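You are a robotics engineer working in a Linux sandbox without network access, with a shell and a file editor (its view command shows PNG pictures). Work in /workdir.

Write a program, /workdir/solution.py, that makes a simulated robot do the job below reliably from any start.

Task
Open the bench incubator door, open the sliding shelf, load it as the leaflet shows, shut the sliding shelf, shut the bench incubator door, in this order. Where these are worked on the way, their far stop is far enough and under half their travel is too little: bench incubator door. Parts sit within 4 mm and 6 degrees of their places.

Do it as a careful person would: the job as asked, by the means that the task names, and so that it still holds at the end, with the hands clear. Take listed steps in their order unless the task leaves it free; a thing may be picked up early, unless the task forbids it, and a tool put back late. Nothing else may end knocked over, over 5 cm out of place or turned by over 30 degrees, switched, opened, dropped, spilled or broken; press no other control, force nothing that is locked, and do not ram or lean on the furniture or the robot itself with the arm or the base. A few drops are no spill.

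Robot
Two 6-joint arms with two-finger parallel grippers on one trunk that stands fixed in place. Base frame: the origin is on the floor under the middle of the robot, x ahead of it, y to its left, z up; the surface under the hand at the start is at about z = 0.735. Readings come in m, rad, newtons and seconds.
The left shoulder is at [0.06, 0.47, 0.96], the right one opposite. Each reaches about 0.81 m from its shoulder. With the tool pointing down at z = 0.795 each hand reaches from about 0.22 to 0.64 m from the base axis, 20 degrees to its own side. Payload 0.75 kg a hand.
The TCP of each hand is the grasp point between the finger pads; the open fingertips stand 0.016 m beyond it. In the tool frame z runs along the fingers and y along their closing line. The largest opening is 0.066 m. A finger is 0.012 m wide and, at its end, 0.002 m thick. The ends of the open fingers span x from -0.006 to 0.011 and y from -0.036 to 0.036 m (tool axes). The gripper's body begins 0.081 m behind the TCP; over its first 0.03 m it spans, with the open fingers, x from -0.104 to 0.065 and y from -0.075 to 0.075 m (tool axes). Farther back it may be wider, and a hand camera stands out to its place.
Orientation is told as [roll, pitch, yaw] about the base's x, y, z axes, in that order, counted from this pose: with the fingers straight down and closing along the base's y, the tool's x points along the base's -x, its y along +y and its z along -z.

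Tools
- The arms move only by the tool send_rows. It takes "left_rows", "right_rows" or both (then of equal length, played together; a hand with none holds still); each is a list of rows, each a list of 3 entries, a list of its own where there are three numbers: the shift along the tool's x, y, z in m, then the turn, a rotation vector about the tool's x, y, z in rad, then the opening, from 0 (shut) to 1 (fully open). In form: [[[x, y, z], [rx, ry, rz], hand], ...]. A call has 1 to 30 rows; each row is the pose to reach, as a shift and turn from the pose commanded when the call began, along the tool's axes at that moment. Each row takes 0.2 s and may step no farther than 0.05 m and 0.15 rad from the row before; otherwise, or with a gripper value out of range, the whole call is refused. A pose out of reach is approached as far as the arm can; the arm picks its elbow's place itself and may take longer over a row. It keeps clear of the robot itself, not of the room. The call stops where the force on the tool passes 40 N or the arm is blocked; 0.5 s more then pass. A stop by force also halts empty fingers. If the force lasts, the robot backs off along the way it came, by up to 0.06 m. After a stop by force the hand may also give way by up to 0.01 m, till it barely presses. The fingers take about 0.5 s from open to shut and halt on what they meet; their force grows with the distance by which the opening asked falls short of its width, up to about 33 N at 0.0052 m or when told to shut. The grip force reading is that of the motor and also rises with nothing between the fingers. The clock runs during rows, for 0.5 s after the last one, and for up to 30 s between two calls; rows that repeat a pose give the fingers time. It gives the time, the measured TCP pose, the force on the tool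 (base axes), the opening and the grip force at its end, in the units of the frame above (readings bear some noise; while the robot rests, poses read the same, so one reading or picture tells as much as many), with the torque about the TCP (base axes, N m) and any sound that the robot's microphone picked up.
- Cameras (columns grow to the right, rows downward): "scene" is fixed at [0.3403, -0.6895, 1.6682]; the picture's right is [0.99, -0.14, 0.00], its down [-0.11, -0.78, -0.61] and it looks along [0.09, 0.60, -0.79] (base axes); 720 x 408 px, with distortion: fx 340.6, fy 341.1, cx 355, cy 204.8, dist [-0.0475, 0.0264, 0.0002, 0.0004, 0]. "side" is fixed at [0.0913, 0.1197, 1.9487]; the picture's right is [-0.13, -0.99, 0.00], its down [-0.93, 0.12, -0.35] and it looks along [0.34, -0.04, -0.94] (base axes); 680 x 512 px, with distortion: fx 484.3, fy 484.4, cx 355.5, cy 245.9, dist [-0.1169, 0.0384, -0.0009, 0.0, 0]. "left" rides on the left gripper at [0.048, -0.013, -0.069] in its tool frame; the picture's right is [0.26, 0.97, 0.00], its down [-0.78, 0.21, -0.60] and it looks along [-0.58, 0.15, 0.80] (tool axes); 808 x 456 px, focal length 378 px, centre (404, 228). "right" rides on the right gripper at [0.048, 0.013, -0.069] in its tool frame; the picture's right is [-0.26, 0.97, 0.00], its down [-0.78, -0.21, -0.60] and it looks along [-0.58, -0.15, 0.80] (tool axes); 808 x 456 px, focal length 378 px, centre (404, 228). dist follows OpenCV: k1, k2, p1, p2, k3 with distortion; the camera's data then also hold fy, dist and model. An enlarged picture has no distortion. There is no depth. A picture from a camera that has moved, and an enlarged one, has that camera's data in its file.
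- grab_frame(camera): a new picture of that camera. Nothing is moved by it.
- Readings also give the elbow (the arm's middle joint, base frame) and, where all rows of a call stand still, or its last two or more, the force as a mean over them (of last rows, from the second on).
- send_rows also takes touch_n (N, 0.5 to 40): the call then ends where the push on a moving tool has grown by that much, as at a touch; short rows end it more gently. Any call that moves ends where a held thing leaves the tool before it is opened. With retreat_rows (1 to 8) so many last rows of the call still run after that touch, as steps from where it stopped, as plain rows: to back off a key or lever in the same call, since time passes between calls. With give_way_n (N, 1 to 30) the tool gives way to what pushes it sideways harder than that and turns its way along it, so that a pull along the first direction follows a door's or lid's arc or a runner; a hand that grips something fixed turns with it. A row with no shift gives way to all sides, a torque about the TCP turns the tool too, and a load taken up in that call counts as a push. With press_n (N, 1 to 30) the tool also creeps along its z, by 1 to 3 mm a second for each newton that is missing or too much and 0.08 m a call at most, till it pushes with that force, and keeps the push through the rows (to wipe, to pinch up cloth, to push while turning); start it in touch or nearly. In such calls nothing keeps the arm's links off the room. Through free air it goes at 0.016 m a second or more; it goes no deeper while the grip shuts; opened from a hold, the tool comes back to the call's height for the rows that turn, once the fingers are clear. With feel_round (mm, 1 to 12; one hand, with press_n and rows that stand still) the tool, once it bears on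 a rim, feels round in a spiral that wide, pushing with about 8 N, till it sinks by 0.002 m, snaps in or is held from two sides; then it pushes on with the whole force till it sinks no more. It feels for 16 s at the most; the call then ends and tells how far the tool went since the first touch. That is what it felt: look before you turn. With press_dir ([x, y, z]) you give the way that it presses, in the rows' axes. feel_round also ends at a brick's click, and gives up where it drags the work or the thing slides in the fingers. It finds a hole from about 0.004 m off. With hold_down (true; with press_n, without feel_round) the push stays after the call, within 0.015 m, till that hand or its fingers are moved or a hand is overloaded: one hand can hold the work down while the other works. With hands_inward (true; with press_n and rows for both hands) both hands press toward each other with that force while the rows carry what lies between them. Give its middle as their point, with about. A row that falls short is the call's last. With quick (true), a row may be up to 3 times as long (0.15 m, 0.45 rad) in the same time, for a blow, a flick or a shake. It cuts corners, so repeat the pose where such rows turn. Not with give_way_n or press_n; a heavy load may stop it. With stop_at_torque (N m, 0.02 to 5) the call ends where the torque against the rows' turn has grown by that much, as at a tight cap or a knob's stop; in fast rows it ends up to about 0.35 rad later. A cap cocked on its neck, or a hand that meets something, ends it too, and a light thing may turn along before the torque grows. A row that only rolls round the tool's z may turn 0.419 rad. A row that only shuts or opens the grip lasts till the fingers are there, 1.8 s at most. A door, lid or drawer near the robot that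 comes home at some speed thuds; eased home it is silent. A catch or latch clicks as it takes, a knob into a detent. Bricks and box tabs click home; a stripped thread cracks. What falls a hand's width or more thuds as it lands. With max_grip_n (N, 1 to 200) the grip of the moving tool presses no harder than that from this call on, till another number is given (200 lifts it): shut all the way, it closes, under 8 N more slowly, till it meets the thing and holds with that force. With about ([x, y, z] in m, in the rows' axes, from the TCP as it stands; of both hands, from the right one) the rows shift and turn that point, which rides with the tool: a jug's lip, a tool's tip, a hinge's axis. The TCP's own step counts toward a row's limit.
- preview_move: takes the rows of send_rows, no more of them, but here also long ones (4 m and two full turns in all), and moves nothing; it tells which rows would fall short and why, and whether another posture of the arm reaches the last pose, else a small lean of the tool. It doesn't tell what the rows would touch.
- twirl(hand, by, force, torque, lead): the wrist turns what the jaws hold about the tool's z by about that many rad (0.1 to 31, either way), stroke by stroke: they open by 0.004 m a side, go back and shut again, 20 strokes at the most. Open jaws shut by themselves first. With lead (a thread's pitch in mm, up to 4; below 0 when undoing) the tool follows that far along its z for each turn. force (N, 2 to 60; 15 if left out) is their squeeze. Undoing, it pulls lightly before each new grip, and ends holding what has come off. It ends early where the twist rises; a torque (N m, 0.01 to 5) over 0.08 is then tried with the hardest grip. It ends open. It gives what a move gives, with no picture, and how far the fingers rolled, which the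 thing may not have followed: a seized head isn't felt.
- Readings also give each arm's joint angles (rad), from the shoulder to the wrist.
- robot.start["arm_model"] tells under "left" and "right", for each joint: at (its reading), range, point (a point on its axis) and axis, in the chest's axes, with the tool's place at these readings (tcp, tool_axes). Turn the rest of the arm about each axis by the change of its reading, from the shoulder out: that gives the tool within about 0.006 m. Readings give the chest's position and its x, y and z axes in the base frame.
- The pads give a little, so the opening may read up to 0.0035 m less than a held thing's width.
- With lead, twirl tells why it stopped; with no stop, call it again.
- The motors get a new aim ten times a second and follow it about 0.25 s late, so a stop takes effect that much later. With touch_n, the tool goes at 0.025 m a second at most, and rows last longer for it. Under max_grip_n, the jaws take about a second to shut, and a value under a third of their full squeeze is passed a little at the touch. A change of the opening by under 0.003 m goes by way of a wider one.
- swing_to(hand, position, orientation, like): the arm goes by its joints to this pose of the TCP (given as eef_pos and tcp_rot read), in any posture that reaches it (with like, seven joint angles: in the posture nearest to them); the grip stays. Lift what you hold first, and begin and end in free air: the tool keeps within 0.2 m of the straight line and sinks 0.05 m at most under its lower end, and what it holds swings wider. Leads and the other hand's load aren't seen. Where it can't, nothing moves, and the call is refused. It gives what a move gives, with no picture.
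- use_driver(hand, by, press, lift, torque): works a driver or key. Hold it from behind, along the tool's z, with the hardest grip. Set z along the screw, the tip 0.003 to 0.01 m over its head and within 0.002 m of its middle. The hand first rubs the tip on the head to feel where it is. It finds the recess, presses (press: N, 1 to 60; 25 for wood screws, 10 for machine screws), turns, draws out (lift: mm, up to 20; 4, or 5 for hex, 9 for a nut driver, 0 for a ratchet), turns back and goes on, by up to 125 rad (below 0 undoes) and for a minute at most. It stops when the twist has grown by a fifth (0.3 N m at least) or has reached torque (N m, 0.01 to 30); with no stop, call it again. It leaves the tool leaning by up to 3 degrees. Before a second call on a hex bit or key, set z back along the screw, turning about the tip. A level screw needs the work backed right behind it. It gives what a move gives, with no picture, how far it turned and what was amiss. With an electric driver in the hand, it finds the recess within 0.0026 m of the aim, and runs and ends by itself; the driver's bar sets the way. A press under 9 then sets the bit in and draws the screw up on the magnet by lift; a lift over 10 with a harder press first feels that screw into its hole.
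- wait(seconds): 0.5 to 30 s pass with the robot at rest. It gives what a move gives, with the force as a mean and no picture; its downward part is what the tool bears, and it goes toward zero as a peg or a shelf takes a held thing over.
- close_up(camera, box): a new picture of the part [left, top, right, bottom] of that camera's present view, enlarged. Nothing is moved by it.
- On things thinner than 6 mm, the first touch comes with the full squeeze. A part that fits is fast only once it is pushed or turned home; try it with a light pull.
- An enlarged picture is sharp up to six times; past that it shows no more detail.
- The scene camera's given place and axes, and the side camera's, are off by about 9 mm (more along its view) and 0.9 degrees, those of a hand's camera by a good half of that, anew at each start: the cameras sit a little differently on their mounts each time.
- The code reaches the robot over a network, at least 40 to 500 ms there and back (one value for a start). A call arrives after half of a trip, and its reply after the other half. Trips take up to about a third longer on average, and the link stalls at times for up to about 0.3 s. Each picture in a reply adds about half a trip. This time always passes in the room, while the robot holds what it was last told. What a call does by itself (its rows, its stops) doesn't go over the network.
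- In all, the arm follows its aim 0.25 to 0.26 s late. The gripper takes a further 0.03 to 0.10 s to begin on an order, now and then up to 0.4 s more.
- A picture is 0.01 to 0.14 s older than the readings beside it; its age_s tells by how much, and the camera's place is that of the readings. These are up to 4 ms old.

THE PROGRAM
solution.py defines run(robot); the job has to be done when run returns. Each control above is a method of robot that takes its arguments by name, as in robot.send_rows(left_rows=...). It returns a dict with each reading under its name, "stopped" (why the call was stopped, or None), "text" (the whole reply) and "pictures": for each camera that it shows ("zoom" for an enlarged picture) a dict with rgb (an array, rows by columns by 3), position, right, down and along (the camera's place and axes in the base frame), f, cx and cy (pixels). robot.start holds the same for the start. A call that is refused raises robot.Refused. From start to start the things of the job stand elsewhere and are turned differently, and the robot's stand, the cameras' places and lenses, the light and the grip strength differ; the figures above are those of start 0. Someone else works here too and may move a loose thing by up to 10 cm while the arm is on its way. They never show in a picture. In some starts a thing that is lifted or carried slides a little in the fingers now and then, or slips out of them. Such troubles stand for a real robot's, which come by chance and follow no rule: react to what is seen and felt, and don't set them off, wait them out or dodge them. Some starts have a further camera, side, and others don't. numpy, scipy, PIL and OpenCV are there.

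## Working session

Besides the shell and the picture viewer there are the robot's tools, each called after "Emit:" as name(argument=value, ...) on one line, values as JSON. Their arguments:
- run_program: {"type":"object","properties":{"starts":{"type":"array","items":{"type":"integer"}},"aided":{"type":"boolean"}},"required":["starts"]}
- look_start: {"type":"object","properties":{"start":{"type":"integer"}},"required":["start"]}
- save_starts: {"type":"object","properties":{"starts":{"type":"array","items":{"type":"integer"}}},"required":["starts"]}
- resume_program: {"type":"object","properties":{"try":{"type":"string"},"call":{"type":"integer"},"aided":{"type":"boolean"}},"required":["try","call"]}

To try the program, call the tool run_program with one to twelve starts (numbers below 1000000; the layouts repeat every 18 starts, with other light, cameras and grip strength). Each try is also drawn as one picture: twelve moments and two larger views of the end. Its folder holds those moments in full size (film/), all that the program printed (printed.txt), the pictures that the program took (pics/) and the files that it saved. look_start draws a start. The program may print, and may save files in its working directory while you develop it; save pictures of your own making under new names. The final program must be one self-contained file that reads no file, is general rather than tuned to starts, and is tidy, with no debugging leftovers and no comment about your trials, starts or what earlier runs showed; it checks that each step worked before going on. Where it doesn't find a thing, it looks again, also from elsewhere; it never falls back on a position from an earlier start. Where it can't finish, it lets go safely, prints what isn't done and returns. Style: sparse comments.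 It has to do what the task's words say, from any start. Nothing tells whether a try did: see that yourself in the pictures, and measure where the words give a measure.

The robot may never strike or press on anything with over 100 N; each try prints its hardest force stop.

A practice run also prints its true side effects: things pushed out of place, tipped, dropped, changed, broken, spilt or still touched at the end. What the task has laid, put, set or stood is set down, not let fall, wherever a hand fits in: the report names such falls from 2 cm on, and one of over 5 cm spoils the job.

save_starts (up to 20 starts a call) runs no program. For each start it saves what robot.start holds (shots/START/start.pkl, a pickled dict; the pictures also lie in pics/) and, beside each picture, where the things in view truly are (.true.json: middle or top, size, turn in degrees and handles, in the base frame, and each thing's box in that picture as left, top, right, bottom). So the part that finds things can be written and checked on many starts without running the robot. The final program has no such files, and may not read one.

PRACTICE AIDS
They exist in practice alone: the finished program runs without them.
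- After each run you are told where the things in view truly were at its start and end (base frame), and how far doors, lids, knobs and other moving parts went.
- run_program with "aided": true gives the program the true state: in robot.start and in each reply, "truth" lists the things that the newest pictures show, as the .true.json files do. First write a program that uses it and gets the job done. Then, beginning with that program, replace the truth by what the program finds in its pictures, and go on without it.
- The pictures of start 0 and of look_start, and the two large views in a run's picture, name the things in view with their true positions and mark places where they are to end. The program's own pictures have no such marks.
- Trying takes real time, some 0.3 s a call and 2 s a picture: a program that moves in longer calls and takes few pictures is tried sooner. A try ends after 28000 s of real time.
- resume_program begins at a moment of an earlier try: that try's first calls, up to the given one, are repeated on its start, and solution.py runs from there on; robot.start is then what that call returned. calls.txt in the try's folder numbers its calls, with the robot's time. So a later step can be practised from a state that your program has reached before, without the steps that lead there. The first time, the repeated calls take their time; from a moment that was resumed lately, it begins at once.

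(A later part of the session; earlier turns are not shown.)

View /workdir/v/a.png

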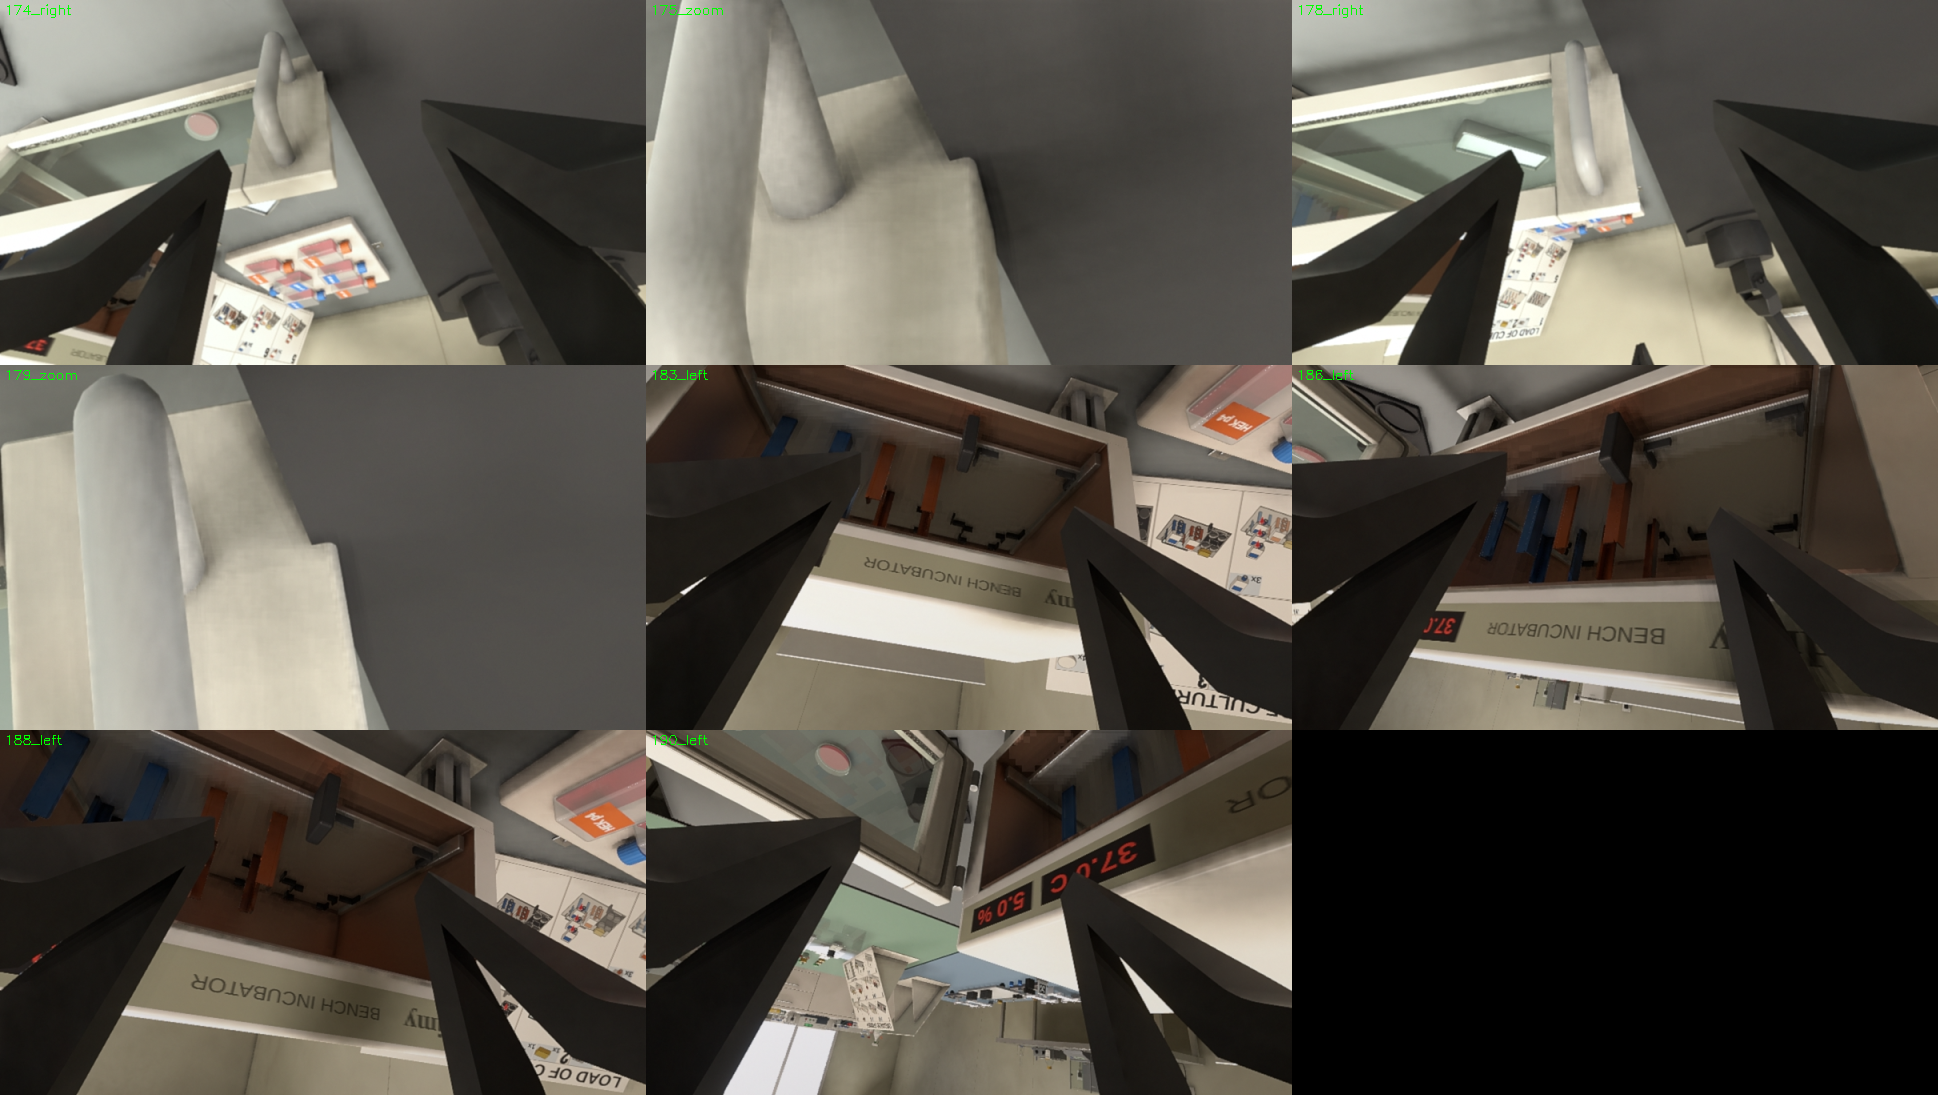

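View /workdir/runs/008_start4/film.png

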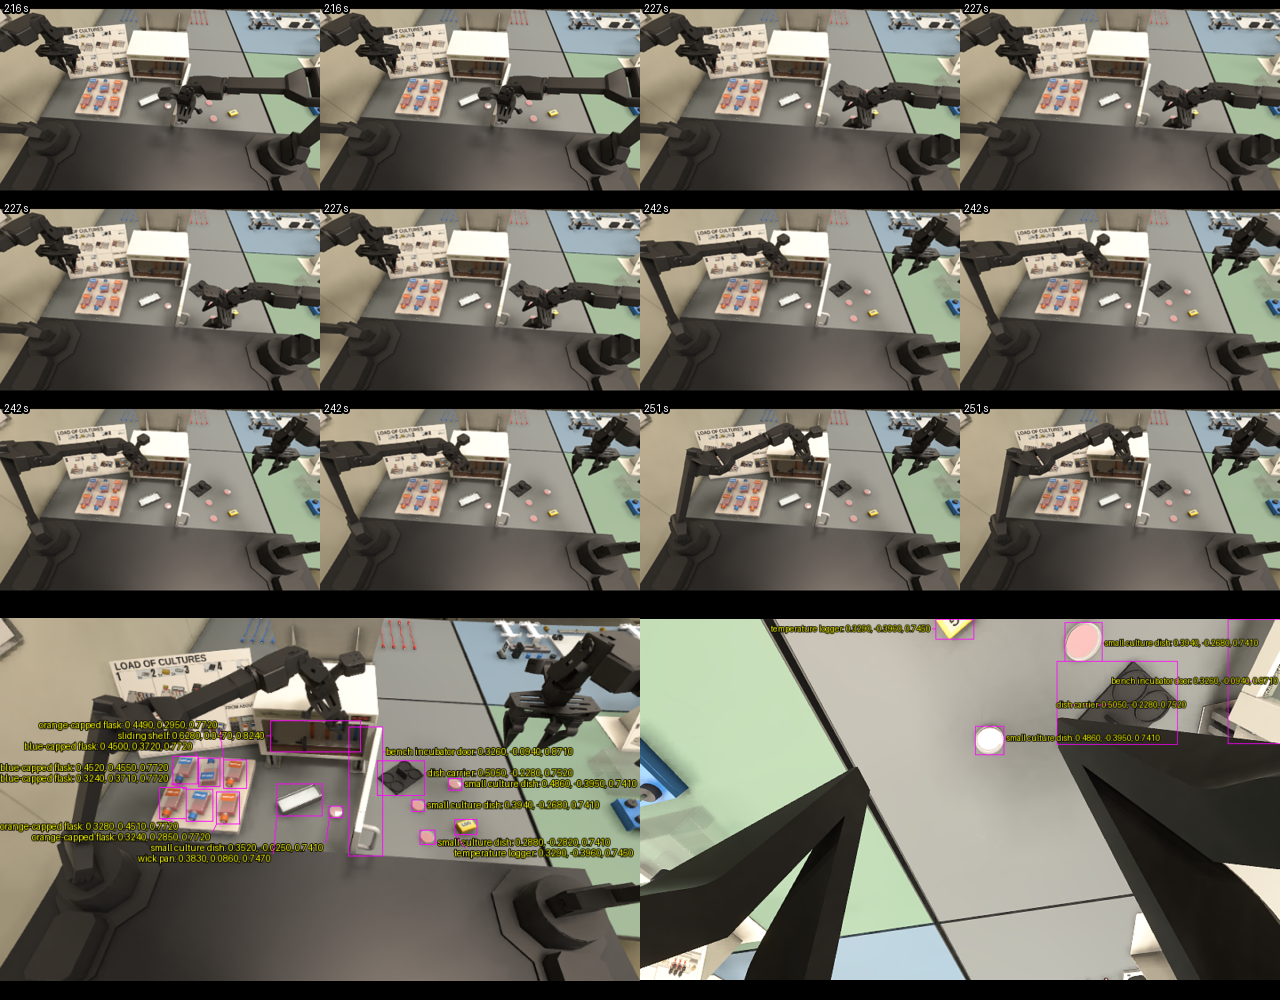

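```bash
cd /workdir; ls; cat src/a_arm.py; cat src/z_dev.py
```

```text
exp
mont.py
pics
runs
shots
solution.py
src
start0
tr.py
v
"""Load a bench incubator as its leaflet shows, with two soft arms and their hand cameras."""
import itertools

import cv2
import numpy as np
from scipy import ndimage, sparse
from scipy.spatial.transform import Rotation

DOWN = np.diag([-1.0, 1.0, -1.0])
SPAN = 0.066
TIP = 0.0164
PAD = 0.0033


class GiveUp(Exception):
    """The job cannot go on."""


class Retry(Exception):
    """A step went wrong in a way that a fresh attempt can mend."""


# ---------------------------------------------------------------- geometry

def turn(vector):
    return cv2.Rodrigues(np.asarray(vector, float).reshape(3, 1))[0]


def rotvec(matrix):
    return Rotation.from_matrix(matrix).as_rotvec()


def about(axis, angles):
    angles = np.asarray(angles, float)
    i, j = (axis + 1) % 3, (axis + 2) % 3
    out = np.zeros(angles.shape + (3, 3))
    out[..., axis, axis] = 1
    out[..., i, i] = out[..., j, j] = np.cos(angles)
    out[..., j, i] = np.sin(angles)
    out[..., i, j] = -np.sin(angles)
    return out


def pose(rotation, place=(0, 0, 0)):
    out = np.zeros(np.shape(rotation)[:-2] + (4, 4))
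    out[..., :3, :3], out[..., :3, 3], out[..., 3, 3] = rotation, place, 1
    return out


def flat(x=0.0, y=0.0, z=0.0, yaw=0.0):
    return pose(about(2, yaw), (x, y, z))


def twist(six):
    return pose(turn(six[3:]), six[:3])


def inverse(frame):
    return np.linalg.inv(frame)


def carry(frame, points):
    return np.asarray(points, float) @ frame[:3, :3].T + frame[:3, 3]


def yaw_of(frame):
    return np.arctan2(frame[1, 0], frame[0, 0])


def wrap(angle, period=2 * np.pi):
    return (angle + period / 2) % period - period / 2


def norm(vectors):
    return np.linalg.norm(vectors, axis=-1)


def unit(vectors):
    return vectors / (norm(vectors)[..., None] + 1e-12)


def between(first, last, count):
    spin = rotvec(last[:3, :3] @ first[:3, :3].T)
    return np.array([pose(turn(spin * t) @ first[:3, :3], first[:3, 3] * (1 - t) + last[:3, 3] * t)
                     for t in np.linspace(0, 1, count)])


# ---------------------------------------------------------------- arms

class Link:
    """The robot together with its latest readings."""

    def __init__(self, robot):
        self.robot = robot
        self.readings = robot.start

    def call(self, name, **arguments):
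        reply = getattr(self.robot, name)(**arguments)
        if "time_s" in reply:
            self.readings = reply
        return reply


class Arm:
    """One arm, steered in true joint angles: the readings plus the calibrated offsets."""

    def __init__(self, link, name):
        self.link, self.name = link, name
        self.side = 1 if name == "left" else -1
        start = link.robot.start
        model = start["arm_model"][name]
        points = np.array(model["point"])
        upper = points[3] - points[1]
        self.shoulder = points[1] + start["chest position"]
        self.upper, self.fore = norm(upper), norm(points[5] - points[3])
        self.hand = norm(model["tcp"] - points[5])
        self.crook = np.arccos(upper[2] / self.upper) - model["at"][1]
        self.limits = np.array(model["range"])[[0, 1, 3, 4, 5, 6]] + [0.17, -0.17]
        self.offsets = np.zeros(6)
        self.mount = inverse(self.read_pose()) @ given_camera(start["pictures"][name])
        self.ordered = None
        self.opening = SPAN
        self.heading = np.zeros(6)
        self.learned = np.zeros((2, 6))

    def frames(self, q):
        """Tool pose, a point on each joint's axis, and the axes."""
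        q = np.asarray(q, float)
        waist = about(2, q[..., 0])
        fore = waist @ about(1, q[..., 1] + q[..., 2])
        rolled = fore @ about(2, q[..., 3])
        tool = rolled @ about(1, q[..., 4]) @ about(2, q[..., 5])
        elbow = self.shoulder + self.upper * (waist @ about(1, q[..., 1] + self.crook))[..., 2]
        wrist = elbow + self.fore * fore[..., 2]
        shoulder = np.broadcast_to(self.shoulder, elbow.shape)
        points = np.stack([shoulder, shoulder, elbow, wrist, wrist, wrist], -2)
        axes = np.stack([waist[..., 2], waist[..., 1], waist[..., 1],
                         fore[..., 2], rolled[..., 1], tool[..., 2]], -2)
        return pose(tool, wrist + self.hand * tool[..., 2]), points, axes

    def forward(self, q):
        return self.frames(q)[0]

    def angles(self, tool):
        tool = np.asarray(tool)
        reach = tool[..., :3, 3] - self.hand * tool[..., :3, 2] - self.shoulder
        cosine = (norm(reach) ** 2 - self.upper ** 2 - self.fore ** 2) / (2 * self.upper * self.fore)
        bend = np.arccos(np.clip(cosine, -1, 1))
        waist = np.arctan2(reach[..., 1], reach[..., 0])
        lean = (np.arctan2(norm(reach[..., :2]), reach[..., 2])
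                - np.arctan2(self.fore * np.sin(bend), self.upper + self.fore * np.cos(bend)))
        rest = np.swapaxes(about(2, waist) @ about(1, lean + bend), -1, -2) @ tool[..., :3, :3]
        return np.stack([waist, lean - self.crook, bend + self.crook,
                         np.arctan2(rest[..., 1, 2], rest[..., 0, 2]),
                         np.arccos(np.clip(rest[..., 2, 2], -1, 1)),
                         np.arctan2(rest[..., 2, 1], -rest[..., 2, 0])], -1)

    def allows(self, q):
        inside = (q > self.limits[:, 0]) & (q < self.limits[:, 1])
        return inside.all(-1) & (q[..., 2] - self.crook > 0.33) & (q[..., 4] > 0.25)

    def read_pose(self):
        readings = self.link.readings
        rotation = Rotation.from_euler("xyz", readings[self.name + "_tcp_rot"]).as_matrix() @ DOWN
        return pose(rotation, readings[self.name + "_eef_pos"])

    @property
    def q(self):
        return self.angles(self.read_pose()) + self.offsets

    @property
    def tool(self):
        return self.forward(self.q)

    @property
    def gap(self):
        return self.link.readings[self.name + "_opening"]

    def order_for(self, q, heading):
        """The pose to command so that sag and friction leave the joints at q."""
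        tool, points, axes = self.frames(q)
        weights = ((2, 7.8, (points[1] + points[2]) / 2), (3, 8.8, (points[2] + points[3]) / 2),
                   (5, 8.8, carry(tool, [-0.01, 0, -0.11])))
        torque = np.zeros(6)
        for joints, weight, place in weights:
            torque[:joints] += (axes * np.cross(place - points, [0, 0, -weight])).sum(1)[:joints]
        sag = torque * [0, 0.003, 0.0022, 0.011, 0, 0]
        friction = np.abs(torque) * [0, 0.0016, 0, 0, 0, 0] + [0.0037, 0.008, 0.009, 0.0027, 0.004, 0.0035]
        learned = self.learned[0] * (1 - heading) / 2 + self.learned[1] * (1 + heading) / 2
        return self.forward(q - self.offsets - sag + friction * heading + learned)

    def resync(self):
        """Make the commanded pose known again, where the arm stands."""
        self.heading = np.zeros(6)
        order = self.order_for(self.q, self.heading)
        angles = Rotation.from_matrix(order[:3, :3] @ DOWN).as_euler("xyz")
        self.link.call("swing_to", hand=self.name, position=order[:3, 3].tolist(), orientation=angles.tolist())
        self.ordered = order

    def play(self, path, **options):
        """Send one row for each set of joint angles."""
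        if self.ordered is None:
            self.resync()
        orders, last = [self.ordered], self.q
        for q in path:
            self.heading = np.clip(self.heading + (q - last) / 0.0005, -1, 1)
            order, last = self.order_for(q, self.heading), q
            step = inverse(orders[-1]) @ order
            count = int(max(norm(step[:3, 3]) / 0.048, norm(rotvec(step[:3, :3])) / 0.145))
            orders.extend(between(orders[-1], order, count + 2)[1:])
        for first in range(1, len(orders), 30):
            self.send(orders[first:first + 30], **options)

    def send(self, orders, **options):
        steps = inverse(self.ordered) @ np.array(orders)
        rows = [[step[:3, 3].tolist(), rotvec(step[:3, :3]).tolist(), self.opening / SPAN] for step in steps]
        reply = self.link.call("send_rows", **{self.name + "_rows": rows}, **options)
        self.ordered = None if reply["stopped"] else orders[-1]
        if reply["stopped"]:
            raise Retry(f"the {self.name} arm was stopped: {reply['stopped']}")

    def follow(self, corners, pace=0.035, **options):
        """Go through joint angles, easing in and out; pace is the longest step of a row."""
        corners = np.vstack([self.q, corners])
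        steps = np.diff(corners, axis=0)
        sizes = np.maximum(norm(steps * [0.5, 0.4, 0.3, 0.2, 0.2, 0]), 0.27 * np.abs(steps[:, 0] - steps[:, 5]))
        along = np.r_[0, np.cumsum(sizes + 1e-9)]
        for count in itertools.count(2):
            row = np.arange(count)
            speeds = np.minimum(pace, np.minimum(0.008 * (row + 1) ** 1.3, 0.0012 * (count - row) ** 2))
            if speeds.sum() >= along[-1]:
                break
        marks = np.cumsum(speeds) / speeds.sum() * along[-1]
        self.play(np.stack([np.interp(marks, along, joint) for joint in corners.T], 1), **options)

    def line(self, goal, pace=0.02, **options):
        self.follow(self.angles(between(self.tool, goal, 9)[1:]), pace, **options)

    def settle(self, goal, within=0.0006, tries=5):
        """Creep onto a pose in free air, learning what each joint lags by."""
        wanted = self.angles(goal)
        for attempt in range(tries + 1):
            error = wanted - self.q
            self.learned += np.clip(error, -0.006, 0.006) * [self.heading < -0.5, self.heading > 0.5]
            self.learned = np.clip(self.learned, -0.012, 0.012)
            miss = inverse(goal) @ self.tool
            if attempt == tries or max(norm(miss[:3, 3]), 0.1 * norm(rotvec(miss[:3, :3]))) < within:
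                return norm(miss[:3, 3])
            self.play([wanted])

    def grip(self, opening, **options):
        if self.ordered is None:
            self.resync()
        self.opening = float(np.clip(opening, 0, SPAN))
        self.send([self.ordered], **options)

    def look(self):
        return Shot(self, self.link.call("grab_frame", camera=self.name)["pictures"][self.name])


def given_camera(picture):
    axes = np.stack([picture["right"], picture["down"], picture["along"]], 1)
    return pose(Rotation.from_matrix(axes).as_matrix(), picture["position"])




import pickle, time, traceback
_run = run
_DBG = []
def dbg(*a):
    with open('dbg.txt', 'a') as f, np.printoptions(precision=2, suppress=True, linewidth=200):
        print(f'[{len(_DBG)} p{sum(bool(e["reply"]["pictures"]) for e in _DBG) - 1}]', *a, file=f)
def _strip(r):
    r = dict(r); r['pictures'] = {c: {a: b for a, b in p.items() if a != 'rgb'} for c, p in r.get('pictures', {}).items()}
    return r
class _Spy:
    def __init__(s, robot):
        s._r = robot; s.start = robot.start; s.Refused = robot.Refused; s.last = _strip(robot.start)
    def __getattr__(s, name):
        def f(**k):
            try: r = getattr(s._r, name)(**k)
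            except s.Refused as e:
                _DBG.append(dict(name=name, args=k, reply={'pictures': {}}, read=s.last)); dbg('REFUSED', name, e); raise
            if 'time_s' in r: s.last = _strip(r)
            _DBG.append(dict(name=name, args=k, reply=_strip(r), read=s.last))
            odd = [l for l in r['text'].split('\n') if not l.startswith(('time_s', 'left_', 'right_', 'chest', 'left joints', 'right joints', 'taken', 'head pan', 'stops so far')) and 'times; it has' not in l]
            if odd: dbg('REPLY', odd)
            return r
        return f
def run(robot):
    try: _run(_Spy(robot))
    except Exception:
        dbg(traceback.format_exc()); print("CRASH")
    finally:
        dbg('cpu', time.process_time())
        pickle.dump((robot.start, _DBG), open('log.pkl', 'wb'))
```

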